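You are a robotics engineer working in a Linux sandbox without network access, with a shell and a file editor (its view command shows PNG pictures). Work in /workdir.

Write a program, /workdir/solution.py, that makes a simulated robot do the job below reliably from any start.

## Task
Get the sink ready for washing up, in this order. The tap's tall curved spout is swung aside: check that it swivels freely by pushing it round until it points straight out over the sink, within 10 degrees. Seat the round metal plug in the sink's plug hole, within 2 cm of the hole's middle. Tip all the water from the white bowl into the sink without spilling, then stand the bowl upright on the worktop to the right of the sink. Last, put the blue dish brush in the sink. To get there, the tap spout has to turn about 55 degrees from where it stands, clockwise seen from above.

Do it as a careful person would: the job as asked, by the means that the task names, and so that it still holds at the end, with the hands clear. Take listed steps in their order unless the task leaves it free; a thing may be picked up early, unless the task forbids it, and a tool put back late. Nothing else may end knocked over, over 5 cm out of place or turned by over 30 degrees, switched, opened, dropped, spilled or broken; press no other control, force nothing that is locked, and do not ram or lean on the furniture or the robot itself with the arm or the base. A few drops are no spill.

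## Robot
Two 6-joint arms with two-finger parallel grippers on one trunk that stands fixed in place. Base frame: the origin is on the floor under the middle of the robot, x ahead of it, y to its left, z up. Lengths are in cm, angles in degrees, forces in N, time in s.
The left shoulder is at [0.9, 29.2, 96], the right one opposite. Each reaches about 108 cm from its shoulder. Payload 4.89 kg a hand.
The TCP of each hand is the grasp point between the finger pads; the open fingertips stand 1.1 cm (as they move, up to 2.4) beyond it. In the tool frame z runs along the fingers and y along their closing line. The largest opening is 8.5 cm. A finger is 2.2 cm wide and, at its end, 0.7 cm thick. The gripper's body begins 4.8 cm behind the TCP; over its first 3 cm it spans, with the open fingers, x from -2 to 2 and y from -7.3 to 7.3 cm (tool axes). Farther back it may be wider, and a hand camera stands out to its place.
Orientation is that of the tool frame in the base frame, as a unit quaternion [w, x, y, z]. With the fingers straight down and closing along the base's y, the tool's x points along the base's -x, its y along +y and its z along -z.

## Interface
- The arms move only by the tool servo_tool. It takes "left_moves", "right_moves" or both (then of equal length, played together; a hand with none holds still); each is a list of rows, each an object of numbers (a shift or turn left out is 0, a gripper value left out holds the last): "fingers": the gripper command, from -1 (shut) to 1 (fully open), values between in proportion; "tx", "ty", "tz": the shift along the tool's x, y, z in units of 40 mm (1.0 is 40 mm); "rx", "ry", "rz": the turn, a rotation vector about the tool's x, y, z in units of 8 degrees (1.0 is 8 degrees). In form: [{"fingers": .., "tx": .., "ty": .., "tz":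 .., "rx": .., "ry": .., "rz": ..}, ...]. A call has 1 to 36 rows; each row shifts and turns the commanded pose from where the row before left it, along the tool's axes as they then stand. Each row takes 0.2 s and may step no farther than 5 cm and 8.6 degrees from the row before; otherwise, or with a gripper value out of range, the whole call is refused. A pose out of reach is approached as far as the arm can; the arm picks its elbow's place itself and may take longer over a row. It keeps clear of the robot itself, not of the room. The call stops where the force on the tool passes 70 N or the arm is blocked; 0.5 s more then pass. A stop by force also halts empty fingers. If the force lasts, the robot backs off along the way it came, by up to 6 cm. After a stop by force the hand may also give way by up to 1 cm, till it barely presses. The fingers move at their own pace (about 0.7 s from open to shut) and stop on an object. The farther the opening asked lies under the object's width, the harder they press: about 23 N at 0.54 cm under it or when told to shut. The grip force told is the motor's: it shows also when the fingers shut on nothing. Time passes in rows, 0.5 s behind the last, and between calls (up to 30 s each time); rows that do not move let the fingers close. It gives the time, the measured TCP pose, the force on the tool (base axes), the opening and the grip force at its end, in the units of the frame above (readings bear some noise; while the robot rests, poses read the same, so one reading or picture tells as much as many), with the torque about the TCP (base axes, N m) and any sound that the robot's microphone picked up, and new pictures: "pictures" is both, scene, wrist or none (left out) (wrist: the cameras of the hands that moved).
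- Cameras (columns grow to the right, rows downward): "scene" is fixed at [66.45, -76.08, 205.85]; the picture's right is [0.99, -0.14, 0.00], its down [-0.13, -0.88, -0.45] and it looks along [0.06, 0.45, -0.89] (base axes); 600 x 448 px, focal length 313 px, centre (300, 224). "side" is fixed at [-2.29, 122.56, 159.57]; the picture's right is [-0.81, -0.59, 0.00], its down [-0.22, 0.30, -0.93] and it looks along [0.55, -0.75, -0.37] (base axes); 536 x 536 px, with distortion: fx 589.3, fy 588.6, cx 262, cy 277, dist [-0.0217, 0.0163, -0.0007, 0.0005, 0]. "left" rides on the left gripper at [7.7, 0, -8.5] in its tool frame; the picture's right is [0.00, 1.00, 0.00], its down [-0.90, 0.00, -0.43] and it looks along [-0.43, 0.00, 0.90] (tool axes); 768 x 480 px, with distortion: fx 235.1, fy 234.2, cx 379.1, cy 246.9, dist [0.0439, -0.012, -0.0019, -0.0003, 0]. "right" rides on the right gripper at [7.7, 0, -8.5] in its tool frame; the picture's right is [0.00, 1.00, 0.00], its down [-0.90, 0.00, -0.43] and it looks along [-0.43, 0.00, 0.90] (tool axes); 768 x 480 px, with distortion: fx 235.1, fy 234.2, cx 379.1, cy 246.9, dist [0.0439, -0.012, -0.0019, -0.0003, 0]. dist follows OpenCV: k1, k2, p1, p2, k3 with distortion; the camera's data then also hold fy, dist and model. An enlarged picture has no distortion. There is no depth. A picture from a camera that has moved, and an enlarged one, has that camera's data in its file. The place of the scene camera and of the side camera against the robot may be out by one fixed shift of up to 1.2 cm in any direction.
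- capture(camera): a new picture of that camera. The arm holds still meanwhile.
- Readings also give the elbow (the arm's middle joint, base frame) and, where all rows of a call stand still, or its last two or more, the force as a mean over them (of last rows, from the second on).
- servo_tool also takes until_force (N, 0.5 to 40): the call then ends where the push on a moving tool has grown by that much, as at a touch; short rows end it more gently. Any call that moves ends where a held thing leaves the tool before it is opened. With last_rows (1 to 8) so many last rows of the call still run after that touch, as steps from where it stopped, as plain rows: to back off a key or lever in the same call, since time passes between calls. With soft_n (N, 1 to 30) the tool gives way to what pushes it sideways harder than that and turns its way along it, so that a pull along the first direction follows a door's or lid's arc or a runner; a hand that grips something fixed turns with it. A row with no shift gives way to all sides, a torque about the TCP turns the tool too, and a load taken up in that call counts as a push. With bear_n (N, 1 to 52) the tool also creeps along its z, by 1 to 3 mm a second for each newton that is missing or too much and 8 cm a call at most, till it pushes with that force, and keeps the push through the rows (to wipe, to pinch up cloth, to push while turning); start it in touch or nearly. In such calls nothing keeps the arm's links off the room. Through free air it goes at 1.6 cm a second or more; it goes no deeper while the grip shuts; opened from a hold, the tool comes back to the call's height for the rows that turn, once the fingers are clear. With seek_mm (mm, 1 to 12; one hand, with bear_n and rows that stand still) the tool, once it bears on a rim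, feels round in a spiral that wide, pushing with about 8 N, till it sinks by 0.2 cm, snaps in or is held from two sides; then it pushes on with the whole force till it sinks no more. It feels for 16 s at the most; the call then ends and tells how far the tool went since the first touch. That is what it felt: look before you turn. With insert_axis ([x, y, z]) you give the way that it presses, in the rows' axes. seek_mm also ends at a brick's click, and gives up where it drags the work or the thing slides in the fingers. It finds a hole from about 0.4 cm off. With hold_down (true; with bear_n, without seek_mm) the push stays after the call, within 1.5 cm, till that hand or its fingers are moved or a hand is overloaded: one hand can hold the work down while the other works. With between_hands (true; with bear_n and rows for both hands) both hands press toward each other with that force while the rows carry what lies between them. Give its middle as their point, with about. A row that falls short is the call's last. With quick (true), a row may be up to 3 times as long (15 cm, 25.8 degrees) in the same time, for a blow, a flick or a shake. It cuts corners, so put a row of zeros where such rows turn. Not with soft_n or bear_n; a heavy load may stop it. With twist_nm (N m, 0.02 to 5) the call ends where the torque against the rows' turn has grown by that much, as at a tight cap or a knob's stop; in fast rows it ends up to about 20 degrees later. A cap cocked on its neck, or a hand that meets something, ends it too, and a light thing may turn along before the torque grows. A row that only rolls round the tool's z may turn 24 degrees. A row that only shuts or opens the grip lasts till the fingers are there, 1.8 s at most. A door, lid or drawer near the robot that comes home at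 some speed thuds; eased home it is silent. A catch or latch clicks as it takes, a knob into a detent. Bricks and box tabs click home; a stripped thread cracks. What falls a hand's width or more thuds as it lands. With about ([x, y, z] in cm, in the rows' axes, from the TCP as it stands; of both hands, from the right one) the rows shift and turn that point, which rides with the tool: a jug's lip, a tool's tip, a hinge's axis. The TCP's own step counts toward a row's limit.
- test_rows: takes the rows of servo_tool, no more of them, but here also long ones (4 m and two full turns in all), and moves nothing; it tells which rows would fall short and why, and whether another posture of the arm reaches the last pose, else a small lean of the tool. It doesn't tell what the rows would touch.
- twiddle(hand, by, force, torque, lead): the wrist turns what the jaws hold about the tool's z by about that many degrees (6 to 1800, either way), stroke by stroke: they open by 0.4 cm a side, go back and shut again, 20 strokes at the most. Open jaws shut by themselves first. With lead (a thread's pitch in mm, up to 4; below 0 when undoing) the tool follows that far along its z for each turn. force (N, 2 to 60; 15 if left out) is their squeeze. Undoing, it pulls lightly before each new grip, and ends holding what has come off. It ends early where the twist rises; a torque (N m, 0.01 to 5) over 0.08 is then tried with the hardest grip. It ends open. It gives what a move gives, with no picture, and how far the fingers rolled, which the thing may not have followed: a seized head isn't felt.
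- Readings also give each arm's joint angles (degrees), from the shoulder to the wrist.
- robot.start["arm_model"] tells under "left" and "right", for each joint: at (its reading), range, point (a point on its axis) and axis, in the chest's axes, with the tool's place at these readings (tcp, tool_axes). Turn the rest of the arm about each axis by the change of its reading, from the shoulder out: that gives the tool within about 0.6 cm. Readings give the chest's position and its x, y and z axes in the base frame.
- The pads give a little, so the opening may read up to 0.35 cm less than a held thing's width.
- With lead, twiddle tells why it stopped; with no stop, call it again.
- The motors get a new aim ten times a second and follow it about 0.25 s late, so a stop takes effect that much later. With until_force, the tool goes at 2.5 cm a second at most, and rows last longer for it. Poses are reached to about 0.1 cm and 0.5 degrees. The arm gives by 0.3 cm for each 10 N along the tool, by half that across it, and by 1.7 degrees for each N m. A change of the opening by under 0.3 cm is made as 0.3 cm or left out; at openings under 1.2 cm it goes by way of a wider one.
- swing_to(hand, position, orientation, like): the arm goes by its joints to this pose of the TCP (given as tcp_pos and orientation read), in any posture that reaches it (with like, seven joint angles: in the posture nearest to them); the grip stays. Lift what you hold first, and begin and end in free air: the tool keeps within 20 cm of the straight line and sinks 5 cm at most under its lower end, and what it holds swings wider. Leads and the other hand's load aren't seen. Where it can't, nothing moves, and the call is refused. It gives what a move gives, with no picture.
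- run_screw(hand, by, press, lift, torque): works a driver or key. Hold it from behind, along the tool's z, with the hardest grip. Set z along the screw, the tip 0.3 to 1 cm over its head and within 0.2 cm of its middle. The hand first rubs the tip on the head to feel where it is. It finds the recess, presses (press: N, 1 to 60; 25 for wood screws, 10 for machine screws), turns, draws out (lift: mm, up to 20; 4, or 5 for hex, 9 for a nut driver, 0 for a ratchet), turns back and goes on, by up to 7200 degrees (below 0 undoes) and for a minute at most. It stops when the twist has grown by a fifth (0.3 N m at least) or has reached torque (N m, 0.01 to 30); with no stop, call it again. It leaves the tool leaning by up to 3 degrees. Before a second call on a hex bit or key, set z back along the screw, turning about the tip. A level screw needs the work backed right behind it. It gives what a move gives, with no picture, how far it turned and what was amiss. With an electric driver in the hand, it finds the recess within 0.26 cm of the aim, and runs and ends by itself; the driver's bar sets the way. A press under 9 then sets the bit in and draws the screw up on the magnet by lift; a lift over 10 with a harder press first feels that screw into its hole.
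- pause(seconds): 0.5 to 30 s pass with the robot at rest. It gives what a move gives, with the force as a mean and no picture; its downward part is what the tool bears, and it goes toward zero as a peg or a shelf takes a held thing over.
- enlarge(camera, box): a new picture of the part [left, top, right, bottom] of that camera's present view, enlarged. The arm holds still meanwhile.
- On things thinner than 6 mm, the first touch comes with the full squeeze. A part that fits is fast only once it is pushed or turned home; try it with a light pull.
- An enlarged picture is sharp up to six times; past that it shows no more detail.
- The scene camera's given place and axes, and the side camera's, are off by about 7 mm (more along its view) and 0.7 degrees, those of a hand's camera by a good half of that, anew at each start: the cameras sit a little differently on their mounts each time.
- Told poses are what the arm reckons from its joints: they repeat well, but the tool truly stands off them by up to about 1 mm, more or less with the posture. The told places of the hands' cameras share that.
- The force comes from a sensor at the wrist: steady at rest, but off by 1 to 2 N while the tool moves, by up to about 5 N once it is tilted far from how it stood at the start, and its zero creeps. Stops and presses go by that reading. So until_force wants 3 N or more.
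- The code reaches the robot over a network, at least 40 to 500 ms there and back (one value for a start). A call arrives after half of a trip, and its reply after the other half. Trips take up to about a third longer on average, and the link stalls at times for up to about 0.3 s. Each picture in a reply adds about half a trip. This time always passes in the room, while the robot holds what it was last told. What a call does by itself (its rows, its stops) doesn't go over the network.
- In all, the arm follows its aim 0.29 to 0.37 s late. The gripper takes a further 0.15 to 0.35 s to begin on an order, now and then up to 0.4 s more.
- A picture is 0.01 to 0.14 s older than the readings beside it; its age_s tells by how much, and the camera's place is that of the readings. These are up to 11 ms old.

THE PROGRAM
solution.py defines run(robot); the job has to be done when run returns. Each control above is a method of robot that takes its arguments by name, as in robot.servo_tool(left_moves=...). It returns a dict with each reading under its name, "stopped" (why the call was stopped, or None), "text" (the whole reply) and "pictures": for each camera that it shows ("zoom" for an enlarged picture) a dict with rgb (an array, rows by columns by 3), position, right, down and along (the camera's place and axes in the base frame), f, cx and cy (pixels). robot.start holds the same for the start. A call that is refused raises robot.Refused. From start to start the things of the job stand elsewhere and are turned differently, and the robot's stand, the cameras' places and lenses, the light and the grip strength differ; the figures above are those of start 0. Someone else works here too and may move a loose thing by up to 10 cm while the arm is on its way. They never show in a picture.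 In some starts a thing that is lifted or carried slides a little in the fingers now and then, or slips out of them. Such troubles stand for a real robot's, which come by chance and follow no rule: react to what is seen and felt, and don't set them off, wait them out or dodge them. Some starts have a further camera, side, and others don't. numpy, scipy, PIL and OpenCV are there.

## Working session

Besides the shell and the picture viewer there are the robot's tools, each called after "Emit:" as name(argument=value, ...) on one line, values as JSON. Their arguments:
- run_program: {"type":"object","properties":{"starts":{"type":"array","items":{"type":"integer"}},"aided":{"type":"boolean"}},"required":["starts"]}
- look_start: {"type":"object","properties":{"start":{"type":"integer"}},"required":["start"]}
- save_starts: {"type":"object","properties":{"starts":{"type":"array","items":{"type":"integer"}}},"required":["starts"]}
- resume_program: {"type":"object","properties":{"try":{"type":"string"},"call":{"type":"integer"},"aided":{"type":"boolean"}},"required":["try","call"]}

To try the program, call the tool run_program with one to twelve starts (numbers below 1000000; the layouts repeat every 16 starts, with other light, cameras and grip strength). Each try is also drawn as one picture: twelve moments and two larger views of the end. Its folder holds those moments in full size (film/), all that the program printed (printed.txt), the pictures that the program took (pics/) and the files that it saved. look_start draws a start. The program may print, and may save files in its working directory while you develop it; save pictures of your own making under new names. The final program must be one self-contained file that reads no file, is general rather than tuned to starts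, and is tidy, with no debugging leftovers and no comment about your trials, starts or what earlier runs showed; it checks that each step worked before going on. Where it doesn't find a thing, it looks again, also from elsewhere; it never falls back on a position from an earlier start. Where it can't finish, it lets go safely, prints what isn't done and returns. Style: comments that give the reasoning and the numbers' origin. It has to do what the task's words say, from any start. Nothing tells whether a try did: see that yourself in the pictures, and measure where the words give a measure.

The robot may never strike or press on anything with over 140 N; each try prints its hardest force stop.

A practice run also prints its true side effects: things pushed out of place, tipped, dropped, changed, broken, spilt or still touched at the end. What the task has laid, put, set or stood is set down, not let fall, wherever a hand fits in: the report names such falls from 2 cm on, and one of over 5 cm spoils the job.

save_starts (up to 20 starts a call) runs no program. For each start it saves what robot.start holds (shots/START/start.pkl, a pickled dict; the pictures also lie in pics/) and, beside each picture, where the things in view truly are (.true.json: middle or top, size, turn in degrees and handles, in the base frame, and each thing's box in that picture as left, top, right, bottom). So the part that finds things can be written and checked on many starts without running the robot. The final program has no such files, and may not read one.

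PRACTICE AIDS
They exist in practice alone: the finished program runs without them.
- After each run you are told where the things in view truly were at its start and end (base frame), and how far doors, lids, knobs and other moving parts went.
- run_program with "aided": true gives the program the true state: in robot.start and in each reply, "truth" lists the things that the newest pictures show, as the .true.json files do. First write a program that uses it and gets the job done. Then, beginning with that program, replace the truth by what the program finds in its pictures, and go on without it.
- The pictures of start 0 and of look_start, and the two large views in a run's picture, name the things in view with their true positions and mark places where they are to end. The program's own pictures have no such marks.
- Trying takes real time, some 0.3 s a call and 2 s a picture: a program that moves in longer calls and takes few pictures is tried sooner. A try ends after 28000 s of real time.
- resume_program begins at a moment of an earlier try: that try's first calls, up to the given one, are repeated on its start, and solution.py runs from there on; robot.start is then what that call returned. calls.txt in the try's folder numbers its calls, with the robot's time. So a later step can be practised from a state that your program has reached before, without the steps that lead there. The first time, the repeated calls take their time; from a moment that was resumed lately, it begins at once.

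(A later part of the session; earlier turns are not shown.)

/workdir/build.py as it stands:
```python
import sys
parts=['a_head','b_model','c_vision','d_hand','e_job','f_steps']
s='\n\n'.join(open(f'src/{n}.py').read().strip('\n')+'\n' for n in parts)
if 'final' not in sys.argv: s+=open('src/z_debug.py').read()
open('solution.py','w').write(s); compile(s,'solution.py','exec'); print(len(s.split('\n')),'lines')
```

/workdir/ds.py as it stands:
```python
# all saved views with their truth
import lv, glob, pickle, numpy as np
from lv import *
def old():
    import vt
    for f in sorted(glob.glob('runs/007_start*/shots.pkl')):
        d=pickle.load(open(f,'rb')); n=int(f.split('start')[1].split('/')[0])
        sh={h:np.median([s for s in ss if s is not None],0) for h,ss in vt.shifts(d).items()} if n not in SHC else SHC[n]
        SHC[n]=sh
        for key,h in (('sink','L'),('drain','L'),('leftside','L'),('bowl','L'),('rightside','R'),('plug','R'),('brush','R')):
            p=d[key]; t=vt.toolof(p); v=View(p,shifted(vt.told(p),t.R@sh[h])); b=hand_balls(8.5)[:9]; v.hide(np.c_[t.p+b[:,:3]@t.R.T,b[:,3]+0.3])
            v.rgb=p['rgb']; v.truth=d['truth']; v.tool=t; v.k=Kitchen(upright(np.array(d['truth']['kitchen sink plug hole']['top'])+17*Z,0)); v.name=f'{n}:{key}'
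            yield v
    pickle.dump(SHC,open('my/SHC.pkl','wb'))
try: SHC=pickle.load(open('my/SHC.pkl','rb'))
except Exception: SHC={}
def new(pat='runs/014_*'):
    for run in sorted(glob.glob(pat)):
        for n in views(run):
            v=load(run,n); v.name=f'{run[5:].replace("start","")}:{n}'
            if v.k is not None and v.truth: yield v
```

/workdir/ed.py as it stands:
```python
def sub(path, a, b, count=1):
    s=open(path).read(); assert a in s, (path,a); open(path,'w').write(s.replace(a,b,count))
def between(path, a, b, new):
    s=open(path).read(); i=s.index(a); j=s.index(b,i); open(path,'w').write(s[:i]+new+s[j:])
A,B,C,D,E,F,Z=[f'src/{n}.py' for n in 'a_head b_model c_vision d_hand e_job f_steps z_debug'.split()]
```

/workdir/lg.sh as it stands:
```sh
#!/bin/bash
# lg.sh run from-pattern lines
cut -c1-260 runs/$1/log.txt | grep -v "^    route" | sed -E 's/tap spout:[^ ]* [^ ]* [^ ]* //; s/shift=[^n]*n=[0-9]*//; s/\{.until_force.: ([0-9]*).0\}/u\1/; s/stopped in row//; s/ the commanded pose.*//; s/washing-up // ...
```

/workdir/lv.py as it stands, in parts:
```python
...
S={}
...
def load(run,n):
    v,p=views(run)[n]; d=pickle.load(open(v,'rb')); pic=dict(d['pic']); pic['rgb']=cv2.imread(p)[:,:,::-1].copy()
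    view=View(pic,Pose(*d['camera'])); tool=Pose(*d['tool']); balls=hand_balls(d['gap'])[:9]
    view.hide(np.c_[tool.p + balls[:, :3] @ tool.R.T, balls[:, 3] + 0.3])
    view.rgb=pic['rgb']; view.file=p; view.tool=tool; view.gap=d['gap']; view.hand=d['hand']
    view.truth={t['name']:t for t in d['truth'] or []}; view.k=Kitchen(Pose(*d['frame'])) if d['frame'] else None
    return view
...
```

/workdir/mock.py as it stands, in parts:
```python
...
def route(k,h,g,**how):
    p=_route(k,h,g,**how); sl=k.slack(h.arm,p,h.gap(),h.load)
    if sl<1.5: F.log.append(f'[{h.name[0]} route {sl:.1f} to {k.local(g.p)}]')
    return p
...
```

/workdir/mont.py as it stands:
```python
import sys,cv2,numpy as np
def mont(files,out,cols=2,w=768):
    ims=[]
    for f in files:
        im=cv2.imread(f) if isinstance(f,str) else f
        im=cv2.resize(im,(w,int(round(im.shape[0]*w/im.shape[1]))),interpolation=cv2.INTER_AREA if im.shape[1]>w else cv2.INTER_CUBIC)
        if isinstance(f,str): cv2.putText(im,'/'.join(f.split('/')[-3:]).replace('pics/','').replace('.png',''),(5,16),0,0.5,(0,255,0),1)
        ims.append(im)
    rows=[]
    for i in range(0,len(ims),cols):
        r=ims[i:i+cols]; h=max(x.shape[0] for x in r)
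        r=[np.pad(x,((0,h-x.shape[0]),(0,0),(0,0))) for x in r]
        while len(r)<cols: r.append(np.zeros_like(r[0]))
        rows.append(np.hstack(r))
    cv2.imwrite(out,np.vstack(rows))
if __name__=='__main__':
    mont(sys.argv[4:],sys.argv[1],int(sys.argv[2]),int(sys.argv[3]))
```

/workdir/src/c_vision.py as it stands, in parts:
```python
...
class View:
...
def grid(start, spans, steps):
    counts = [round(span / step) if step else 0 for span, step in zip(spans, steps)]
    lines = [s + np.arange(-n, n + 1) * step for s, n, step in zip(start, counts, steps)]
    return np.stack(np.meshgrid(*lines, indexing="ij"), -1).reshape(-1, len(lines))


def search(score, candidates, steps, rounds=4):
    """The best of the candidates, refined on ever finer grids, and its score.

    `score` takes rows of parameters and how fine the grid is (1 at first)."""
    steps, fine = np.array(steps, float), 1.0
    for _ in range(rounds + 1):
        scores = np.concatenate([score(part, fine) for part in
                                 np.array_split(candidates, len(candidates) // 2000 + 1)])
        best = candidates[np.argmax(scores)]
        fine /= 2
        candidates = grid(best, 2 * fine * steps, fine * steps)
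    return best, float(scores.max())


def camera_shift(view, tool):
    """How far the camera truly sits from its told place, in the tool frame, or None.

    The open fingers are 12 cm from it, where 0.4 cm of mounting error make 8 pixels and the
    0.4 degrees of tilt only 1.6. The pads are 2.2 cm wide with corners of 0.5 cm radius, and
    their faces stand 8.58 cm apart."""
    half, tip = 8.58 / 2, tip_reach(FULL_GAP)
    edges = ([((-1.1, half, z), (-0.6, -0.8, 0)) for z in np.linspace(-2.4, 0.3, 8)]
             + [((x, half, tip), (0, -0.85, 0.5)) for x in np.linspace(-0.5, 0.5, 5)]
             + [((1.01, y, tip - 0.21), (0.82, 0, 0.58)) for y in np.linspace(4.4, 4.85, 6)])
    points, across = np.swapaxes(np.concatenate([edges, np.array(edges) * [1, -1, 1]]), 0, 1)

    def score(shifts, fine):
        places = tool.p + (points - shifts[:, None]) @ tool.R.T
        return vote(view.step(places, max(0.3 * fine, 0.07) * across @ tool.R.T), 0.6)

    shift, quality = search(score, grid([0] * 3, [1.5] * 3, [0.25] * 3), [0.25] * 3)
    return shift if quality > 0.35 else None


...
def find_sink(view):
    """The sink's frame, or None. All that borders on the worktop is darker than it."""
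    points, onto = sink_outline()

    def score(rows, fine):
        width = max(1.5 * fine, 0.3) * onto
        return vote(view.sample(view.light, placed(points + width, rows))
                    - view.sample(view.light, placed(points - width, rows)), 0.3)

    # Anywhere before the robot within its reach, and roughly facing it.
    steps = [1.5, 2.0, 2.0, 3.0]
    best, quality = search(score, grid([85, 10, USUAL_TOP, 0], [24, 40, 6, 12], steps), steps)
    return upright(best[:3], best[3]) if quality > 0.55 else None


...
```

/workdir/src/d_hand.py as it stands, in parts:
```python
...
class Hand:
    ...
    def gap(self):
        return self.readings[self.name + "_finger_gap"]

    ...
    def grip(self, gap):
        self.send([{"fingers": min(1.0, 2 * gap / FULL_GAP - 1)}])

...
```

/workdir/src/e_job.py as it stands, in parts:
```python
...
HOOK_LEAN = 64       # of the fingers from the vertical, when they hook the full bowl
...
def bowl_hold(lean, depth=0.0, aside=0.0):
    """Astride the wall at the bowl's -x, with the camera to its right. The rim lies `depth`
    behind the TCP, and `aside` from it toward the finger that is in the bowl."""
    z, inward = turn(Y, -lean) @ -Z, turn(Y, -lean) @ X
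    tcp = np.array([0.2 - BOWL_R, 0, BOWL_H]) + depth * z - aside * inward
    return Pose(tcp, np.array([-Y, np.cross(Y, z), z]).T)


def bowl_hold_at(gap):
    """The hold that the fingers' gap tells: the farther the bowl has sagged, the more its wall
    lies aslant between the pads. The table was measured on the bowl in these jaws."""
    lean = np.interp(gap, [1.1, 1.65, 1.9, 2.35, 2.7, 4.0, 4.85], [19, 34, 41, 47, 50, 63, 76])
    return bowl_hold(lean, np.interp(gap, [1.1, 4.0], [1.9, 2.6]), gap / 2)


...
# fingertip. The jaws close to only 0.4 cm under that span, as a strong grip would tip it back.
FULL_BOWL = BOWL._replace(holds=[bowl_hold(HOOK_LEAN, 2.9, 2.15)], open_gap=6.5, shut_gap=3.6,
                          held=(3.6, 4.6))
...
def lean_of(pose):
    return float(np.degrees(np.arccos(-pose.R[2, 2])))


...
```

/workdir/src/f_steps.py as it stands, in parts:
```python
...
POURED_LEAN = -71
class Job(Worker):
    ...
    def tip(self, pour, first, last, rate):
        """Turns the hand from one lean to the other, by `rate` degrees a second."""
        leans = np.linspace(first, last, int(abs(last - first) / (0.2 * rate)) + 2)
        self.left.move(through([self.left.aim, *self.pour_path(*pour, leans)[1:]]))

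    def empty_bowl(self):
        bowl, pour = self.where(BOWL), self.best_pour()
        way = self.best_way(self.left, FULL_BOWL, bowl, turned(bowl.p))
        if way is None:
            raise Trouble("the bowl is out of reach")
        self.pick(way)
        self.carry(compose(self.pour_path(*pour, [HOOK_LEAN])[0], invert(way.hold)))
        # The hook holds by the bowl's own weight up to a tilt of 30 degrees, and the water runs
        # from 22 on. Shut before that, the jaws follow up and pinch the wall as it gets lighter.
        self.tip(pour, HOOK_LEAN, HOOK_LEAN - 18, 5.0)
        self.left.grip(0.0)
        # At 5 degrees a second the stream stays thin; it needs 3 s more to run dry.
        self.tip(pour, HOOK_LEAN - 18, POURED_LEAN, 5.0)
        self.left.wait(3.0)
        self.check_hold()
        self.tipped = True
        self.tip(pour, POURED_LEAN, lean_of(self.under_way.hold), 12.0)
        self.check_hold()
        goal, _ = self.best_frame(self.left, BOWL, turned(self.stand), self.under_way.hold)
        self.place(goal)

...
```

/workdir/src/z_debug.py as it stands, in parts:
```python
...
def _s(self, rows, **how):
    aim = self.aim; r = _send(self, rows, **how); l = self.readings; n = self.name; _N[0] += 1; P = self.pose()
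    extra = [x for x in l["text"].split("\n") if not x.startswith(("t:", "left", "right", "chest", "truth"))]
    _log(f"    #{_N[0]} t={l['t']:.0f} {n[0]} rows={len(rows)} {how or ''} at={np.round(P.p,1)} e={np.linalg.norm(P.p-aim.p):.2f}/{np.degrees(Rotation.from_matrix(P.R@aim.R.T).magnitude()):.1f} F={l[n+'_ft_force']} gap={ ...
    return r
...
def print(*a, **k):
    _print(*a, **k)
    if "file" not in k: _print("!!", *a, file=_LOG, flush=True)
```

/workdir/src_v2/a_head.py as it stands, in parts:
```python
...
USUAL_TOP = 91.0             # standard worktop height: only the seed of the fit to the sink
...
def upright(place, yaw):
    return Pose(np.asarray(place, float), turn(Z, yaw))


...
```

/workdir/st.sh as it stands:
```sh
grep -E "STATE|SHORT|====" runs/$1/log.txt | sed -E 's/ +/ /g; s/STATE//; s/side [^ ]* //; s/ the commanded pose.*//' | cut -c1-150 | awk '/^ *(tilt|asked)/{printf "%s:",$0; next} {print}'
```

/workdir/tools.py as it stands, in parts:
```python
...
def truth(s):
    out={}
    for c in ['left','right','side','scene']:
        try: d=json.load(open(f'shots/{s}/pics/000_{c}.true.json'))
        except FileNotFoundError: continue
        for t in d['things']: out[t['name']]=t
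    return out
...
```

```bash
cd /workdir && ./st.sh $(ls runs | tail -1) | grep -v SHORT
```

```text
==== 0 0 4.03
  gap 4.51 gf 17.7 Fz -9.5 T 1.19 tilt 6 cz 98.4 | rel 70 zr -2.46 yr -2.52 | rel 58 zr -2.37 yr -0.31
  gap 4.51 gf 17.5 Fz -9.4 T 1.26 tilt 6 cz 98.4 | rel 70 zr -2.44 yr -2.51 | rel 58 zr -2.35 yr -0.30
==== 0.4 0 4.2
  gap 4.85 gf 17.6 Fz -9.9 T 1.15 tilt 9 cz 98.0 | rel 73 zr -2.47 yr -2.71 | rel 55 zr -2.32 yr 0.60
  gap 4.85 gf 17.3 Fz -9.6 T 1.18 tilt 9 cz 98.2 | rel 73 zr -2.52 yr -2.72 | rel 55 zr -2.38 yr 0.59
==== -0.4 0 3.77
  gap 3.96 gf 17.0 Fz -9.9 T 1.11 tilt 1 cz 98.9 | rel 64 zr -2.37 yr -2.15 | rel 62 zr -2.35 yr -1.78
  gap 3.96 gf 16.9 Fz -9.7 T 1.20 tilt 1 cz 99.0 | rel 64 zr -2.44 yr -2.20 | rel 62 zr -2.42 yr -1.83
==== 0 0.3 3.96
  gap 4.39 gf 17.4 Fz -10.1 T 1.11 tilt 5 cz 98.6 | rel 69 zr -2.41 yr -2.37 | rel 59 zr -2.32 yr -0.52
  gap 4.39 gf 17.3 Fz -9.4 T 1.23 tilt 5 cz 98.6 | rel 69 zr -2.36 yr -2.40 | rel 59 zr -2.27 yr -0.56
==== 0 -0.3 3.91
  gap 4.39 gf 17.0 Fz -9.8 T 1.20 tilt 5 cz 98.3 | rel 69 zr -2.45 yr -2.56 | rel 59 zr -2.37 yr -0.71
  gap 4.39 gf 17.0 Fz -9.4 T 1.21 tilt 5 cz 98.3 | rel 69 zr -2.49 yr -2.51 | rel 59 zr -2.41 yr -0.67
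==== 0.8 0 4.32
  gap 4.99 gf 17.0 Fz -9.7 T 1.15 tilt 11 cz 97.8 | rel 74 zr -2.53 yr -2.72 | rel 52 zr -2.29 yr 1.31
  gap 4.97 gf 17.6 Fz -9.7 T 1.17 tilt 10 cz 98.0 | rel 74 zr -2.53 yr -2.75 | rel 54 zr -2.36 yr 0.92
==== -0.8 0 3.89
  gap 4.03 gf 18.4 Fz -7.7 T 1.05 tilt 11 cz 96.1 | rel 73 zr -0.78 yr -1.95 | rel 51 zr -0.51 yr 2.08
```

```bash
cd /workdir && python3 - <<'EOF'
from ed import *
sub(E,"bowl_hold(HOOK_LEAN, 2.9, 2.15)","bowl_hold(HOOK_LEAN, 3.15, 2.15)")
sub(E,"[1.1, 1.65, 1.9, 2.35, 2.7, 4.0, 4.85], [19, 34, 41, 47, 50, 63, 76])","[1.1, 1.65, 1.9, 2.7, 4.0, 4.4, 5.0], [19, 34, 41, 50, 64, 69, 75])")
sub(F,'''        self.tip(pour, HOOK_LEAN, HOOK_LEAN - 18, 5.0)
        self.left.grip(0.0)
''','''        level = lean_of(self.under_way.hold)
        self.tip(pour, level, level - 18, 5.0)
        self.left.grip(0.0)
''')
sub(F,"self.tip(pour, HOOK_LEAN - 18, POURED_LEAN, 5.0)","self.tip(pour, level - 18, POURED_LEAN, 5.0)")
sub('mock.py',"    if sl<1.5:","    if h.load is not None and h.gap()>3: F.log.append(f'<carry {np.linalg.norm(np.diff(p.p,axis=0),axis=1).sum():.0f} cm>')\n    if sl<1.5:")
EOF
(timeout 570 python3 mock.py 0 1 2 3 4 5 6 7 > my/m1.txt &  SAG=1.7 timeout 570 python3 mock.py 8 9 10 11 12 13 14 15 > my/m2.txt; wait); cat my/m1.txt my/m2.txt | sed -E 's/^([0-9]+ cpu [0-9]+).*pour\([^)]*\)/\1/'; python3 build.py
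```

```text
0 cpu 4 2.9 (bowl lean 64 room 2.2) <carry 60 cm> l:bowl->[-19. -42.] (brush lean 0 room 3.4) l:brush->[-9.5 -0. ]
1 cpu 2 3.1 (bowl lean 64 room 2.0) <carry 34 cm> l:bowl->[-19. -42.] (brush lean 0 room 3.4) l:brush->[-9.5  0. ]
2 cpu 3 3.2 (bowl lean 64 room 2.0) <carry 29 cm> l:bowl->[-13. -42.] (brush lean 0 room 3.4) l:brush->[-9.5  0. ]
3 cpu 2 2.9 (bowl lean 64 room 2.1) <carry 25 cm> l:bowl->[-19. -42.] (brush lean 0 room 3.4) l:brush->[-9.5  0. ]
4 cpu 3 3.1 (bowl lean 64 room 2.0) <carry 41 cm> l:bowl->[-19. -48.] (brush lean 24 room 2.3) l:brush->[-9.5  4. ]
5 cpu 2 3.1 (bowl lean 64 room 3.3) <carry 32 cm> l:bowl->[-19. -42.] (brush lean 0 room 3.4) l:brush->[-9.5 -0. ]
6 cpu 3 3.1 (bowl lean 64 room 2.0) <carry 38 cm> l:bowl->[-19. -42.] (brush lean 0 room 3.4) l:brush->[-9.5  0. ]
7 cpu 4 3.1 (bowl lean 64 room 2.6) <carry 35 cm> l:bowl->[-10. -51.] (brush lean 24 room 3.5) l:brush->[-9.5  4. ]
8 cpu 4 3.2 (bowl lean 64 room 2.0) <carry 29 cm> l:bowl->[-16. -51.] (brush lean 24 room 2.2) l:brush->[-9.5  4. ]
9 cpu 4 3.1 (bowl lean 64 room 3.5) <carry 46 cm> l:bowl->[-19. -42.] (brush lean 0 room 3.4) l:brush->[-9.5  0. ]
10 cpu 3 3.2 (bowl lean 64 room 2.0) <carry 28 cm> l:bowl->[-16. -54.] (brush lean 24 room 2.6) l:brush->[-9.5  4. ]
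11 cpu 4 3.1 (bowl lean 64 room 2.0) <carry 33 cm> l:bowl->[-19. -42.] (brush lean 0 room 3.4) l:brush->[-9.5  0. ]
12 cpu 3 3.2 (bowl lean 64 room 2.0) <carry 29 cm> l:bowl->[-19. -42.] (brush lean 0 room 3.4) l:brush->[-9.5  0. ]
13 cpu 3 3.1 (bowl lean 64 room 2.0) <carry 25 cm> l:bowl->[-13. -48.] (brush lean 24 room 2.3) l:brush->[-9.5  4. ]
14 cpu 2 3.1 (bowl lean 64 room 3.5) <carry 37 cm> l:bowl->[-19. -42.] (brush lean 0 room 3.4) l:brush->[-9.5  0. ]
15 cpu 3 3.1 (bowl lean 64 room 3.5) <carry 41 cm> l:bowl->[ -1. -42.] (brush lean 24 room 2.0) l:brush->[-9.5  4. ]
1551 lines
```

Emit:
run_program(starts=[0,6,2,5,7,8], aided=true)

```text
start 0: the program ran to its end; ended at 312 s after 84 calls; force stops 0; side effects: suds bowl was dropped, not set down; picture: runs/021_start0/film.png
truly, at the start (base frame, cm): tap spout middle [103.3, 18.6, 118.2], turned to 55.0 degrees (shut 0.0, open 60.0); plug middle [93.8, -22.0, 92.3], turned 167.0 degrees; kitchen sink plug hole top [87.3, 25.0, 74.0], turned -90.0 degrees; washing-up bowl middle [73.2, 59.8, 95.2], turned 173.0 degrees; sink bowl middle [84.5, 25.0, 75.2], turned -90.0 degrees; right worktop top [83.8, -42.3, 91.0], turned -90.0 degrees; dish brush middle [68.9, -18.0, 93.0], turned -5.0 degrees; sink bowl inside top [84.3, 25.0, 74.0], turned -90.0 degrees
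truly, at the end (base frame, cm): tap spout middle [100.0, 25.1, 118.2], turned to -1.1 degrees (shut 0.0, open 60.0); plug middle [87.3, 25.1, 75.3], turned -74.0 degrees; kitchen sink plug hole top [87.3, 25.0, 74.0], turned -90.0 degrees; washing-up bowl middle [76.7, 36.6, 78.2], turned -46.0 degrees; sink bowl middle [84.5, 25.0, 75.2], turned -90.0 degrees; right worktop top [83.8, -42.3, 91.0], turned -90.0 degrees; dish brush middle [68.9, -18.0, 93.0], turned -5.0 degrees; sink bowl inside top [84.3, 25.0, 74.0], turned -90.0 degrees
truly, parts that move: tap spout turns from 0 (shut) to 60 (open) degrees: 55 at the start, -1.1 to 55 on the way, -1.1 at the end; tap lever turns from 0 (shut) to 40 (open) degrees: -0 at the start, -0 to -0 on the way, -0 at the end; top drawer slides from 0 (shut) to 475 (open) mm: 0 at the start, 0 to 0 on the way, 0 at the end; second drawer slides from 0 (shut) to 475 (open) mm: 0 at the start, 0 to 0 on the way, 0 at the end
Taking it up anew: the left hand was stopped: stopped in row 31 (left hand): the held thing left the tool; the commanded pose is now the measured one
Stopped at tipping the water into the sink: the bowl is out of reach.
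Not done: tipping the water into the sink; standing the bowl right of the sink; putting the brush in the sink; checking the plug again; checking the spout again

start 6: the program ran to its end; ended at 510 s after 153 calls; force stops 0; side effects: none; picture: runs/021_start6/film.png
truly, at the start (base frame, cm): tap spout middle [108.3, 13.6, 118.2], turned to 55.0 degrees (shut 0.0, open 60.0); plug middle [83.9, -24.5, 92.3], turned 97.0 degrees; kitchen sink plug hole top [92.3, 20.0, 74.0], turned -90.0 degrees; washing-up bowl middle [75.4, 69.8, 95.2], turned 9.0 degrees; sink bowl middle [89.5, 20.0, 75.2], turned -90.0 degrees; right worktop top [88.8, -47.3, 91.0], turned -90.0 degrees; dish brush middle [73.6, -39.7, 93.0], turned 13.0 degrees; sink bowl inside top [89.3, 20.0, 74.0], turned -90.0 degrees
truly, at the end (base frame, cm): tap spout middle [105.0, 20.0, 118.2], turned to -0.5 degrees (shut 0.0, open 60.0); plug middle [92.3, 20.2, 75.3], turned -155.0 degrees; kitchen sink plug hole top [92.3, 20.0, 74.0], turned -90.0 degrees; washing-up bowl middle [73.3, -21.9, 95.2], turned -52.0 degrees; sink bowl middle [89.5, 20.0, 75.2], turned -90.0 degrees; right worktop top [88.8, -47.3, 91.0], turned -90.0 degrees; dish brush middle [82.5, 20.3, 76.0], turned 90.0 degrees; sink bowl inside top [89.3, 20.0, 74.0], turned -90.0 degrees
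truly, parts that move: tap spout turns from 0 (shut) to 60 (open) degrees: 55 at the start, -0.5 to 55 on the way, -0.5 at the end; tap lever turns from 0 (shut) to 40 (open) degrees: -0 at the start, -0 to -0 on the way, -0 at the end; top drawer slides from 0 (shut) to 475 (open) mm: 0 at the start, 0 to 0 on the way, 0 at the end; second drawer slides from 0 (shut) to 475 (open) mm: 0 at the start, 0 to 0 on the way, 0 at the end
Taking it up anew: the fingers missed the plug

start 2: the program ran to its end; ended at 464 s after 125 calls; force stops 0; side effects: none; picture: runs/021_start2/film.png
truly, at the start (base frame, cm): tap spout middle [103.3, 8.6, 118.2], turned to 55.0 degrees (shut 0.0, open 60.0); plug middle [83.7, -23.2, 92.3], turned -25.0 degrees; kitchen sink plug hole top [87.3, 15.0, 74.0], turned -90.0 degrees; washing-up bowl middle [92.3, 56.9, 95.2], turned 124.0 degrees; sink bowl middle [84.5, 15.0, 75.2], turned -90.0 degrees; right worktop top [83.8, -52.3, 91.0], turned -90.0 degrees; dish brush middle [57.8, -19.4, 93.0], turned -91.0 degrees; sink bowl inside top [84.3, 15.0, 74.0], turned -90.0 degrees
truly, at the end (base frame, cm): tap spout middle [100.0, 14.9, 118.2], turned to 0.2 degrees (shut 0.0, open 60.0); plug middle [87.4, 15.2, 75.3], turned 144.0 degrees; kitchen sink plug hole top [87.3, 15.0, 74.0], turned -90.0 degrees; washing-up bowl middle [69.9, -35.2, 95.2], turned 31.0 degrees; sink bowl middle [84.5, 15.0, 75.2], turned -90.0 degrees; right worktop top [83.8, -52.3, 91.0], turned -90.0 degrees; dish brush middle [77.4, 15.2, 76.0], turned 91.0 degrees; sink bowl inside top [84.3, 15.0, 74.0], turned -90.0 degrees
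truly, parts that move: tap spout turns from 0 (shut) to 60 (open) degrees: 55 at the start, 0.2 to 55 on the way, 0.2 at the end; tap lever turns from 0 (shut) to 40 (open) degrees: -0 at the start, -0 to -0 on the way, -0 at the end; top drawer slides from 0 (shut) to 475 (open) mm: 0 at the start, 0 to 0 on the way, 0 at the end; right sink cupboard door turns from 0 (shut) to 94 (open) degrees: 0 at the start, 0 to 0 on the way, 0 at the end

start 5: the program ran to its end; ended at 34 s after 12 calls; force stops 0; side effects: none; picture: runs/021_start5/film.png
truly, at the start (base frame, cm): tap spout middle [103.3, 13.6, 118.2], turned to 55.0 degrees (shut 0.0, open 60.0); plug middle [83.8, -15.1, 92.3], turned 140.0 degrees; kitchen sink plug hole top [87.3, 20.0, 74.0], turned -90.0 degrees; washing-up bowl middle [64.0, 54.7, 95.2], turned 87.0 degrees; sink bowl middle [84.5, 20.0, 75.2], turned -90.0 degrees; right worktop top [83.8, -47.3, 91.0], turned -90.0 degrees; dish brush middle [70.3, -31.9, 93.0], turned -155.0 degrees; sink bowl inside top [84.3, 20.0, 74.0], turned -90.0 degrees
truly, at the end (base frame, cm): tap spout middle [103.3, 13.6, 118.2], turned to 55.0 degrees (shut 0.0, open 60.0); plug middle [83.8, -15.1, 92.3], turned 140.0 degrees; kitchen sink plug hole top [87.3, 20.0, 74.0], turned -90.0 degrees; washing-up bowl middle [64.0, 54.7, 95.2], turned 87.0 degrees; sink bowl middle [84.5, 20.0, 75.2], turned -90.0 degrees; right worktop top [83.8, -47.3, 91.0], turned -90.0 degrees; dish brush middle [70.3, -31.9, 93.0], turned -155.0 degrees; sink bowl inside top [84.3, 20.0, 74.0], turned -90.0 degrees
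truly, parts that move: tap spout turns from 0 (shut) to 60 (open) degrees: 55 at the start, 55 to 55 on the way, 55 at the end; tap lever turns from 0 (shut) to 40 (open) degrees: -0 at the start, -0 to -0 on the way, -0 at the end
Stopped at pushing the spout straight: the spout isn't in sight.
Not done: pushing the spout straight; seating the plug; making room for the bowl; tipping the water into the sink; standing the bowl right of the sink; putting the brush in the sink; checking the plug again; checking the spout again

start 7: the program ran to its end; ended at 285 s after 85 calls; force stops 0; side effects: suds bowl was dropped, not set down; picture: runs/021_start7/film.png
truly, at the start (base frame, cm): tap spout middle [103.3, 13.6, 118.2], turned to 55.0 degrees (shut 0.0, open 60.0); plug middle [82.1, -30.1, 92.3], turned 73.0 degrees; kitchen sink plug hole top [87.3, 20.0, 74.0], turned -90.0 degrees; washing-up bowl middle [67.5, 61.9, 95.2], turned -166.0 degrees; sink bowl middle [84.5, 20.0, 75.2], turned -90.0 degrees; right worktop top [83.8, -47.3, 91.0], turned -90.0 degrees; dish brush middle [58.4, -24.7, 93.0], turned 106.0 degrees; sink bowl inside top [84.3, 20.0, 74.0], turned -90.0 degrees
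truly, at the end (base frame, cm): tap spout middle [100.0, 19.9, 118.2], turned to 0.5 degrees (shut 0.0, open 60.0); plug middle [87.2, 20.0, 75.3], turned -107.0 degrees; kitchen sink plug hole top [87.3, 20.0, 74.0], turned -90.0 degrees; washing-up bowl middle [76.7, 32.0, 78.2], turned 97.0 degrees; sink bowl middle [84.5, 20.0, 75.2], turned -90.0 degrees; right worktop top [83.8, -47.3, 91.0], turned -90.0 degrees; dish brush middle [58.4, -24.7, 93.0], turned 106.0 degrees; sink bowl inside top [84.3, 20.0, 74.0], turned -90.0 degrees
truly, parts that move: tap spout turns from 0 (shut) to 60 (open) degrees: 55 at the start, 0.5 to 55 on the way, 0.5 at the end; tap lever turns from 0 (shut) to 40 (open) degrees: -0 at the start, -0 to -0 on the way, -0 at the end; top drawer slides from 0 (shut) to 475 (open) mm: 0 at the start, 0 to 0 on the way, 0 at the end
Taking it up anew: the left hand was stopped: stopped in row 20 (left hand): the held thing left the tool; the commanded pose is now the measured one
Stopped at tipping the water into the sink: the bowl is out of reach.
Not done: tipping the water into the sink; standing the bowl right of the sink; putting the brush in the sink; checking the plug again; checking the spout again

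start 8: the program ran to its end; ended at 292 s after 87 calls; force stops 0; side effects: suds bowl was dropped, not set down; picture: runs/021_start8/film.png
truly, at the start (base frame, cm): tap spout middle [103.3, 8.6, 118.2], turned to 55.0 degrees (shut 0.0, open 60.0); plug middle [97.2, -21.1, 92.3], turned 3.0 degrees; kitchen sink plug hole top [87.3, 15.0, 74.0], turned -90.0 degrees; washing-up bowl middle [78.4, 55.7, 95.2], turned -118.0 degrees; sink bowl middle [84.5, 15.0, 75.2], turned -90.0 degrees; right worktop top [83.8, -52.3, 91.0], turned -90.0 degrees; dish brush middle [75.1, -20.5, 93.0], turned -25.0 degrees; sink bowl inside top [84.3, 15.0, 74.0], turned -90.0 degrees
truly, at the end (base frame, cm): tap spout middle [100.0, 14.8, 118.2], turned to 1.1 degrees (shut 0.0, open 60.0); plug middle [87.2, 15.0, 75.3], turned 78.0 degrees; kitchen sink plug hole top [87.3, 15.0, 74.0], turned -90.0 degrees; washing-up bowl middle [76.6, 25.5, 78.2], turned 141.0 degrees; sink bowl middle [84.5, 15.0, 75.2], turned -90.0 degrees; right worktop top [83.8, -52.3, 91.0], turned -90.0 degrees; dish brush middle [75.1, -20.5, 93.0], turned -25.0 degrees; sink bowl inside top [84.3, 15.0, 74.0], turned -90.0 degrees
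truly, parts that move: tap spout turns from 0 (shut) to 60 (open) degrees: 55 at the start, 1.1 to 55 on the way, 1.1 at the end; tap lever turns from 0 (shut) to 40 (open) degrees: -0 at the start, -0 to -0 on the way, -0 at the end; top drawer slides from 0 (shut) to 475 (open) mm: 0 at the start, 0 to 0 on the way, 0 at the end
Taking it up anew: the left hand was stopped: stopped in row 27 (left hand): the held thing left the tool; the commanded pose is now the measured one
Stopped at tipping the water into the sink: the bowl is out of reach.
Not done: tipping the water into the sink; standing the bowl right of the sink; putting the brush in the sink; checking the plug again; checking the spout again
```

```bash
cd /workdir && for r in 021_start0 021_start7 021_start8 021_start6 021_start2; do echo == $r; ./lg.sh $r "> empty_bowl" 40 | grep -E "gf=([1-9]|0.* SHORT)|SHORT" | sed -E 's/ l rows/ r/; s/at=\[[^]]* ([0-9.]+) ?\]/z=\1/' | cut -c1-100 | head -11; done
```

```text
== 021_start0
 #72 t=253 r=1 z=95.9 e=0.32/1.3 F=[1.5, -1.1, -0.9] gap=4.27 gf=14.4 
 #73 t=256 r=10 z=100.2 e=0.26/1.0 F=[1.3, 0.3, -9.8] gap=4.87 gf=17.5 
 #74 t=261 r=20 z=100.2 e=0.05/0.4 F=[1.3, 0.1, -9.5] gap=4.87 gf=17.3 
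 #75 t=268 r=25 z=100.4 e=0.10/0.5 F=[1.9, -0.9, -12.5] gap=4.87 gf=17.6 
 #76 t=274 r=24 z=100.5 e=0.21/0.5 F=[-1.2, 1.3, -15.3] gap=4.49 gf=18.1 
 #77 t=279 r=15 z=100.5 e=0.22/0.5 F=[-1.6, 0.8, -15.6] gap=4.49 gf=18.2 
 #78 t=284 r=20 z=101. e=0.18/0.5 F=[-1.1, 0.7, -14.9] gap=4.51 gf=18.4 
 #79 t=286 r=1 z=101. e=0.19/0.5 F=[-0.9, 0.6, -15.0] gap=4.51 gf=17.7 
 #80 t=294 r=36 z=104.4 e=0.14/0.4 F=[-0.7, -0.2, -8.7] gap=4.15 gf=10.7 
 #81 t=301 r=36 z=107.2 e=0.50/4.9 F=[-0.4, 0.3, 0.2] gap=0.0 gf=18.2 SHORT heard: thud 31 (left han
== 021_start7
 #75 t=241 r=1 z=96.3 e=0.28/1.3 F=[-2.1, -1.5, -1.3] gap=4.04 gf=11.8 
 #76 t=244 r=10 z=100.5 e=0.20/1.0 F=[-0.4, -1.8, -11.1] gap=4.32 gf=16.9 
 #77 t=250 r=27 z=100.8 e=0.15/0.4 F=[-0.7, 0.6, -9.8] gap=4.32 gf=17.4 
 #78 t=256 r=22 z=101. e=0.11/0.4 F=[-1.3, 3.2, -8.7] gap=4.32 gf=17.0 
 #79 t=261 r=20 z=102.6 e=0.04/0.3 F=[-0.7, 2.3, -10.1] gap=4.32 gf=17.0 
 #80 t=262 r=1 z=102.6 e=0.09/0.3 F=[-0.4, 2.4, -9.8] gap=3.96 gf=28.5 
 #81 t=270 r=36 z=105.9 e=0.16/0.9 F=[-0.3, 0.7, -6.4] gap=3.72 gf=25.5 
 #82 t=274 r=36 z=107.7 e=1.33/19.2 F=[-0.1, 0.3, 0.1] gap=0.0 gf=22.3 SHORT heard: thud 20 (left ha
== 021_start8
 #75 t=239 r=1 z=96.2 e=0.26/1.4 F=[0.9, -1.2, -0.5] gap=4.11 gf=13.2 
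 #76 t=243 r=10 z=100.4 e=0.29/1.4 F=[1.0, -0.8, -9.5] gap=4.66 gf=16.6 
 #77 t=247 r=18 z=111.1 e=0.08/0.5 F=[1.5, -0.8, -9.7] gap=4.66 gf=17.2 
 #78 t=252 r=22 z=111.2 e=0.06/0.4 F=[1.3, 0.0, -8.7] gap=4.66 gf=17.0 
 #79 t=261 r=36 z=100.9 e=0.13/0.2 F=[0.9, 1.7, -9.1] gap=4.62 gf=17.0 
 #80 t=262 r=2 z=100.9 e=0.10/0.2 F=[1.0, 1.6, -9.3] gap=4.62 gf=16.9 
 #81 t=267 r=20 z=101.5 e=0.08/0.3 F=[1.0, 1.5, -10.4] gap=4.62 gf=16.8 
 #82 t=268 r=1 z=101.5 e=0.09/0.3 F=[0.8, 1.3, -10.7] gap=4.62 gf=17.2 
 #83 t=276 r=36 z=104.9 e=0.06/0.6 F=[0.0, 0.5, -7.0] gap=4.0 gf=10.0 
 #84 t=281 r=36 z=107.1 e=1.03/9.4 F=[0.3, 0.3, -0.2] gap=1.96 gf=1.4 SHORT 27 (left hand): the held
== 021_start6
 #106 t=334 r=1 z=96. e=0.20/1.3 F=[-3.7, -4.0, 0.6] gap=4.1 gf=11.9 
 #107 t=336 r=10 z=100. e=0.10/1.1 F=[0.6, 0.7, -11.2] gap=4.6 gf=16.5 
 #108 t=344 r=32 z=100.5 e=0.08/0.6 F=[-1.3, 0.8, -10.7] gap=4.64 gf=17.1 
 #109 t=351 r=27 z=100.9 e=0.09/0.4 F=[-1.9, 0.1, -10.9] gap=4.64 gf=17.3 
 #110 t=356 r=20 z=101.6 e=0.15/0.4 F=[-1.6, 0.0, -11.8] gap=4.64 gf=17.7 
 #111 t=357 r=1 z=101.6 e=0.15/0.3 F=[-1.4, -0.1, -11.7] gap=4.64 gf=17.1 
 #112 t=365 r=36 z=104.9 e=0.19/0.3 F=[-0.6, 0.1, -8.8] gap=2.32 gf=17.3 
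 #113 t=373 r=36 z=108.2 e=0.24/0.4 F=[1.6, 0.0, -6.9] gap=2.01 gf=13.1 
 #114 t=382 r=36 z=111.4 e=0.14/0.4 F=[1.4, 0.3, -5.9] gap=1.25 gf=20.8 
 #115 t=386 r=18 z=113. e=0.23/0.2 F=[1.4, -0.5, -6.0] gap=1.25 gf=20.3 
 #117 t=397 r=36 z=105.4 e=0.10/0.5 F=[-0.1, 0.5, -5.9] gap=1.29 gf=21.2 
== 021_start2
 #74 t=256 r=1 z=95.9 e=0.34/1.7 F=[-0.4, -3.0, -1.0] gap=4.19 gf=14.0 
 #75 t=260 r=10 z=100.1 e=0.25/1.7 F=[1.7, -0.5, -12.7] gap=4.72 gf=16.8 
 #76 t=267 r=32 z=119.3 e=0.10/0.1 F=[2.1, -1.1, -12.6] gap=4.72 gf=18.0 
 #77 t=273 r=25 z=119.4 e=0.16/0.3 F=[2.2, -0.7, -9.8] gap=4.68 gf=17.3 
 #78 t=279 r=25 z=119.1 e=0.29/0.5 F=[1.2, 1.3, -9.3] gap=4.68 gf=17.8 
 #79 t=285 r=20 z=101.2 e=0.13/0.3 F=[0.2, 1.1, -8.9] gap=4.28 gf=17.5 
 #80 t=290 r=20 z=101.8 e=0.20/0.3 F=[0.6, 0.8, -9.9] gap=4.28 gf=18.0 
 #81 t=291 r=1 z=101.8 e=0.19/0.3 F=[0.6, 0.5, -9.8] gap=4.28 gf=17.7 
 #82 t=299 r=36 z=105.1 e=0.24/0.7 F=[0.9, 0.6, -8.6] gap=2.92 gf=17.4 
 #83 t=307 r=36 z=108.4 e=0.24/1.3 F=[0.3, -0.1, -7.1] gap=2.09 gf=18.0 
 #84 t=315 r=36 z=111.5 e=0.06/0.7 F=[0.6, 0.2, -7.6] gap=1.28 gf=21.5 
```

```bash
cd /workdir && cut -c1-150 runs/021_start5/log.txt | grep -E "find_|look|spot"; python3 mont.py my/sp5.png 2 700 $(ls runs/021_start5/pics/*_left.png | tail -4)
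```

```text
    #5 look left shift=[-0.11  0.28 -0.59] n=1 tap spout:[103.3, 13.6, 118.2]/55.0/ plug:[83.8, -15.1, 92.3]/140.0/0 washing-up bowl:[64.0, 54.7, 95.2
  find_sink view5 -> <[87.34 17.12 87.75] -0> q=[0.6] 1.5s
  spot bowl view5 -> None q=[0.22, 0.05] 1.9s
  spot plug view5 -> <[ 86.18 -18.97  87.75] 0> q=[0.73] 1.3s
  spot brush view5 -> <[ 92.99 108.76  87.75] -97> q=[0.63] 0.5s
  spot_bottle view5 -> None q=[0.39] 0.2s
    #7 look left shift=[-0.09  0.29 -0.59] n=2 tap spout:[103.3, 13.6, 118.2]/55.0/ plug:[83.8, -15.1, 92.3]/140.0/0 washing-up bowl:[64.0, 54.7, 95.2
    #9 look left shift=[-0.08  0.3  -0.58] n=3 tap spout:[103.3, 13.6, 118.2]/55.0/ plug:[83.8, -15.1, 92.3]/140.0/0 washing-up bowl:[64.0, 54.7, 95.2
  find_spout [view7,view9]  -> None q=[] 0.0s
    #11 look left shift=[-0.08  0.3  -0.55] n=4 tap spout:[103.3, 13.6, 118.2]/55.0/ plug:[83.8, -15.1, 92.3]/140.0/0 washing-up bowl:[64.0, 54.7, 95.
  find_spout [view7,view9,view11]  -> None q=[] 0.1s
```

View /workdir/my/sp5.png

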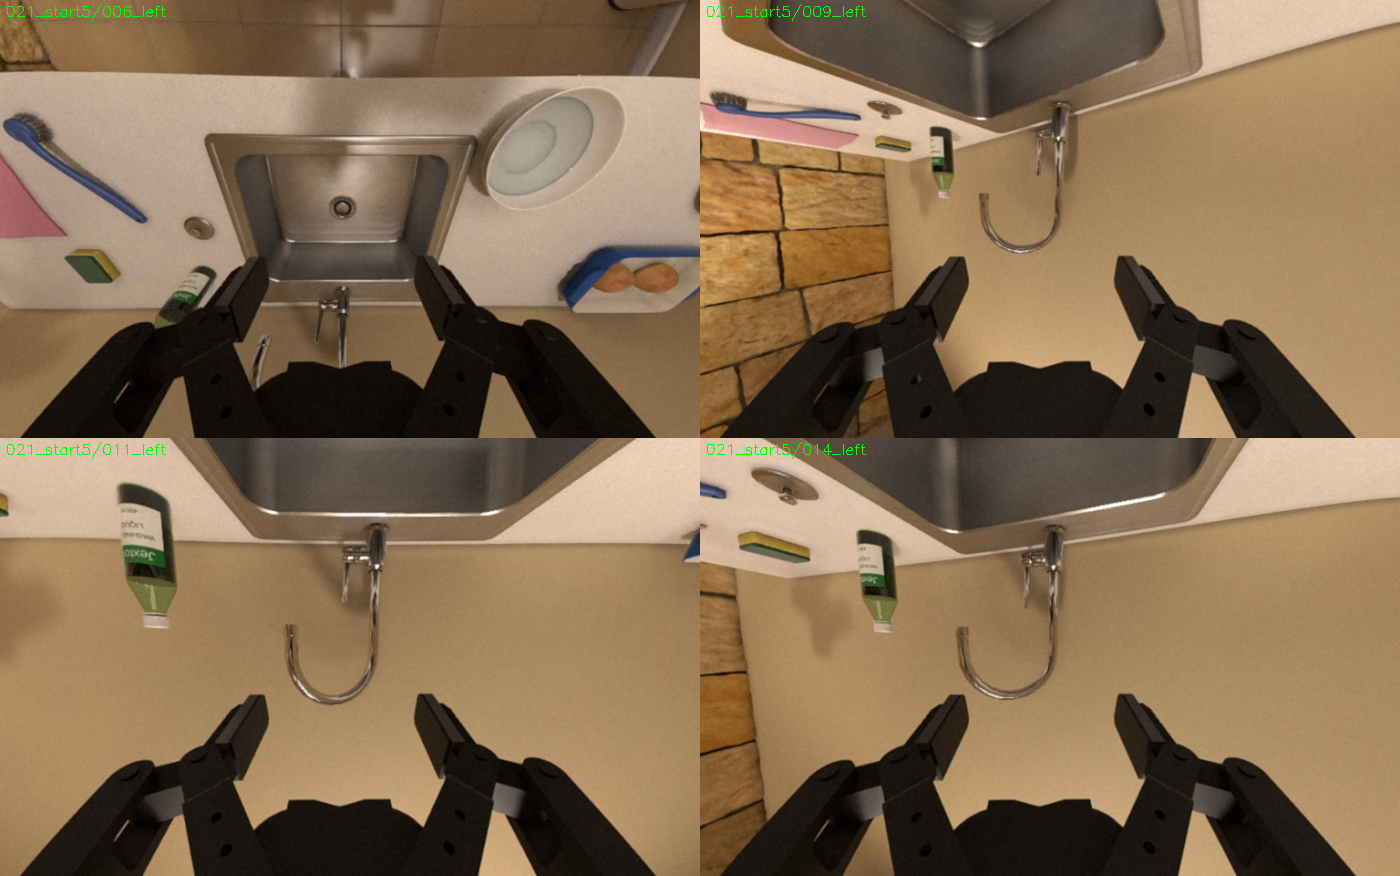

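```bash
cd /workdir && cat > v7.py <<'EOF'
from ds import *
import itertools,sys,warnings,time
np.set_printoptions(precision=2,suppress=True,linewidth=200)
Q=[]; _s=S['search']
def s2(*a,**k):
    r=_s(*a,**k); Q.append((r,a[0])); return r
S['search']=s2
def firsts():
    for v in old():
        if v.name.endswith('sink'): yield v
    seen=set()
    for run in sorted(glob.glob('runs/0[1-9][0-9]_*')):
        n=run.split('start')[1]
        if n in seen or not os.path.exists(run+'/view005.pkl') or int(run[5:8])<14: continue
        v=load(run,5)
        if not v.truth: continue
        seen.add(n); v.name=run[5:]; yield v
if __name__=='__main__':
  for v in firsts():
    T=np.array(v.truth['kitchen sink plug hole']['top'])+17*Z
    Q.clear(); t=time.time(); f=find_sink(v); t=time.time()-t; (b,q),score=max(Q,key=lambda x:x[0][1])
    b2,q2=_s(score,np.array([[*T,0]]),[.5,.5,.5,1],3)
    print(v.name,b-[*T,0],'%.2f'%q,'| near truth',b2-[*T,0],'%.2f %.1fs'%(q2,t))
EOF
python3 v7.py
```

```text
16:sink [-0.24  0.    0.    0.19] 0.76 | near truth [-0.12  0.06 -0.19  0.25] 0.75 1.5s
18:sink [ 0.04 -0.12  0.38  0.38] 0.84 | near truth [ 0.12 -0.19  0.31  0.62] 0.83 1.6s
19:sink [-0.05 -0.75  0.   -0.38] 0.76 | near truth [-0.12 -0.69  0.06 -0.38] 0.76 1.7s
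21:sink [-0.24  0.12 -0.12  0.19] 0.76 | near truth [-0.12  0.19 -0.19  0.25] 0.73 1.5s
22:sink [-0.46 -0.25 -0.12 -0.19] 0.86 | near truth [-0.38 -0.31 -0.12 -0.25] 0.86 1.4s
23:sink [-0.42 -0.38  0.    0.  ] 0.83 | near truth [-0.12 -0.44 -0.19  0.  ] 0.74 1.5s
24:sink [-0.24 -0.5   0.12 -0.56] 0.86 | near truth [ 0.12 -0.56 -0.06 -0.62] 0.75 1.6s
26:sink [-0.05 -0.38  0.12 -0.19] 0.77 | near truth [ 0.12 -0.38  0.12 -0.25] 0.73 1.7s
28:sink [-0.42 -0.12  0.    0.  ] 0.81 | near truth [-0.12 -0.06 -0.12  0.12] 0.75 2.1s
30:sink [0.04 0.   0.5  0.56] 0.74 | near truth [0.25 0.06 0.38 0.62] 0.68 1.7s
014_start1 [-0.24 -0.38  0.    0.  ] 0.82 | near truth [ 0.12 -0.44 -0.25 -0.12] 0.70 1.5s
014_start3 [-0.42  0.    0.12 -0.56] 0.76 | near truth [-0.12  0.   -0.06 -0.62] 0.70 1.4s
014_start4 [-0.24  0.   -0.12  0.  ] 0.76 | near truth [-0.12  0.06 -0.25  0.12] 0.74 1.4s
014_start6 [-0.27  0.    0.12  0.19] 0.82 | near truth [-0.12  0.    0.06  0.12] 0.80 1.4s
017_start0 [-0.33  0.   -0.12 -0.19] 0.76 | near truth [-0.12  0.06 -0.25 -0.12] 0.71 1.5s
021_start2 [-0.05 -0.25  0.25  0.  ] 0.83 | near truth [ 0.12 -0.19  0.12  0.25] 0.81 1.7s
021_start5 [ 0.04 -2.88 -3.25 -0.19] 0.60 | near truth [-0.12 -0.56  0.06  0.  ] 0.75 1.6s
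021_start7 [-0.05 -0.38  0.38 -0.19] 0.81 | near truth [ 0.12 -0.31  0.25  0.  ] 0.78 1.8s
021_start8 [ 0.14 -0.5   0.12 -0.38] 0.73 | near truth [ 0.12 -0.5   0.12 -0.38] 0.73 1.6s
```

```bash
cd /workdir && python3 - <<'EOF'
from ed import *
between(C,"def search(","def camera_shift",'''def search(score, candidates, steps, rounds=4, seeds=3):
    """The best fit and its score. The best few of the candidates that aren't neighbours are each
    refined on ever finer grids, since on a coarse one a false fit may be ahead.

    `score` takes rows of parameters and how fine the grid is (1 at first)."""
    steps, fits = np.array(steps, float), []
    coarse = np.concatenate([score(part, 1.0) for part in
                             np.array_split(candidates, len(candidates) // 2000 + 1)])
    for _ in range(seeds):
        best = candidates[np.argmax(coarse)]
        coarse[np.all(np.abs(candidates - best) < 1.5 * steps + 0.01, axis=1)] = -np.inf
        for fine in 0.5 ** np.arange(1, rounds + 1):
            rows = grid(best, 2 * fine * steps, fine * steps)
            scores = score(rows, fine)
            best = rows[np.argmax(scores)]
        fits.append((best, float(scores.max())))
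    return max(fits, key=lambda fit: fit[1])


''')
sub(C,'''    best, quality = search(score, grid([85, 10, USUAL_TOP, 0], [24, 40, 6, 12], steps), steps)
    return upright(best[:3], best[3]) if quality > 0.55 else None''','''    candidates = grid([85, 10, USUAL_TOP, 0], [24, 40, 6, 12], steps)
    best, quality = search(score, candidates, steps, seeds=16)
    return upright(best[:3], best[3]) if quality > 0.64 else None''')
EOF
python3 v7.py | cut -d'|' -f1 | paste - -; grep -hE "spot brush" runs/0{14,17,19,21}_*/log.txt | grep -v None | sed -E 's/.*-> <\[ *[-0-9.]+ +[-0-9.]+ +([0-9]+)[0-9.]* *\].*q=\[(.*)\].*/\1 \2/' | sort | uniq -c | awk '{printf "%s@%s:%s%s ",$1,$2,$3,$4}'
```

```text
16:sink [-0.24  0.    0.    0.19] 0.76 	18:sink [ 0.04 -0.12  0.38  0.38] 0.84 
19:sink [-0.05 -0.75  0.   -0.38] 0.76 	21:sink [-0.24  0.12 -0.12  0.19] 0.76 
22:sink [-0.46 -0.25 -0.12 -0.19] 0.86 	23:sink [-0.42 -0.38  0.    0.  ] 0.83 
24:sink [-0.24 -0.5   0.12 -0.56] 0.86 	26:sink [-0.05 -0.38  0.12 -0.19] 0.77 
28:sink [-0.42 -0.12  0.    0.  ] 0.81 	30:sink [0.04 0.   0.5  0.56] 0.74 
014_start1 [-0.24 -0.38  0.    0.  ] 0.82 	014_start3 [-0.42  0.    0.12 -0.56] 0.76 
014_start4 [-0.24  0.   -0.12  0.  ] 0.76 	014_start6 [-0.27  0.    0.12  0.19] 0.82 
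017_start0 [-0.33  0.   -0.12 -0.19] 0.76 	021_start2 [-0.05 -0.25  0.25  0.  ] 0.83 
021_start5 [-0.24 -0.62  0.25 -0.19] 0.76 	021_start7 [-0.05 -0.38  0.38 -0.19] 0.81 
021_start8 [ 0.14 -0.5   0.12 -0.38] 0.73 	
1@73:0.8 2@74:0.85 1@74:0.86 1@74:0.89 1@87:0.63 2@90:0.75 4@90:0.76 2@90:0.77 1@90:0.78 7@90:0.79 3@90:0.8 3@90:0.81 3@90:0.82 11@90:0.85 15@90:0.86 6@90:0.89 2@90:0.9 4@91:0.66 2@91:0.74 2@91:0.77 5@91:0.8 1@91:0.81 3@91:0.82 12@91:0.83 5@91:0.86 8@91:0.87 3@91:0.88 4@91:0.89 15@91:0.91 2@91:0.93 
```

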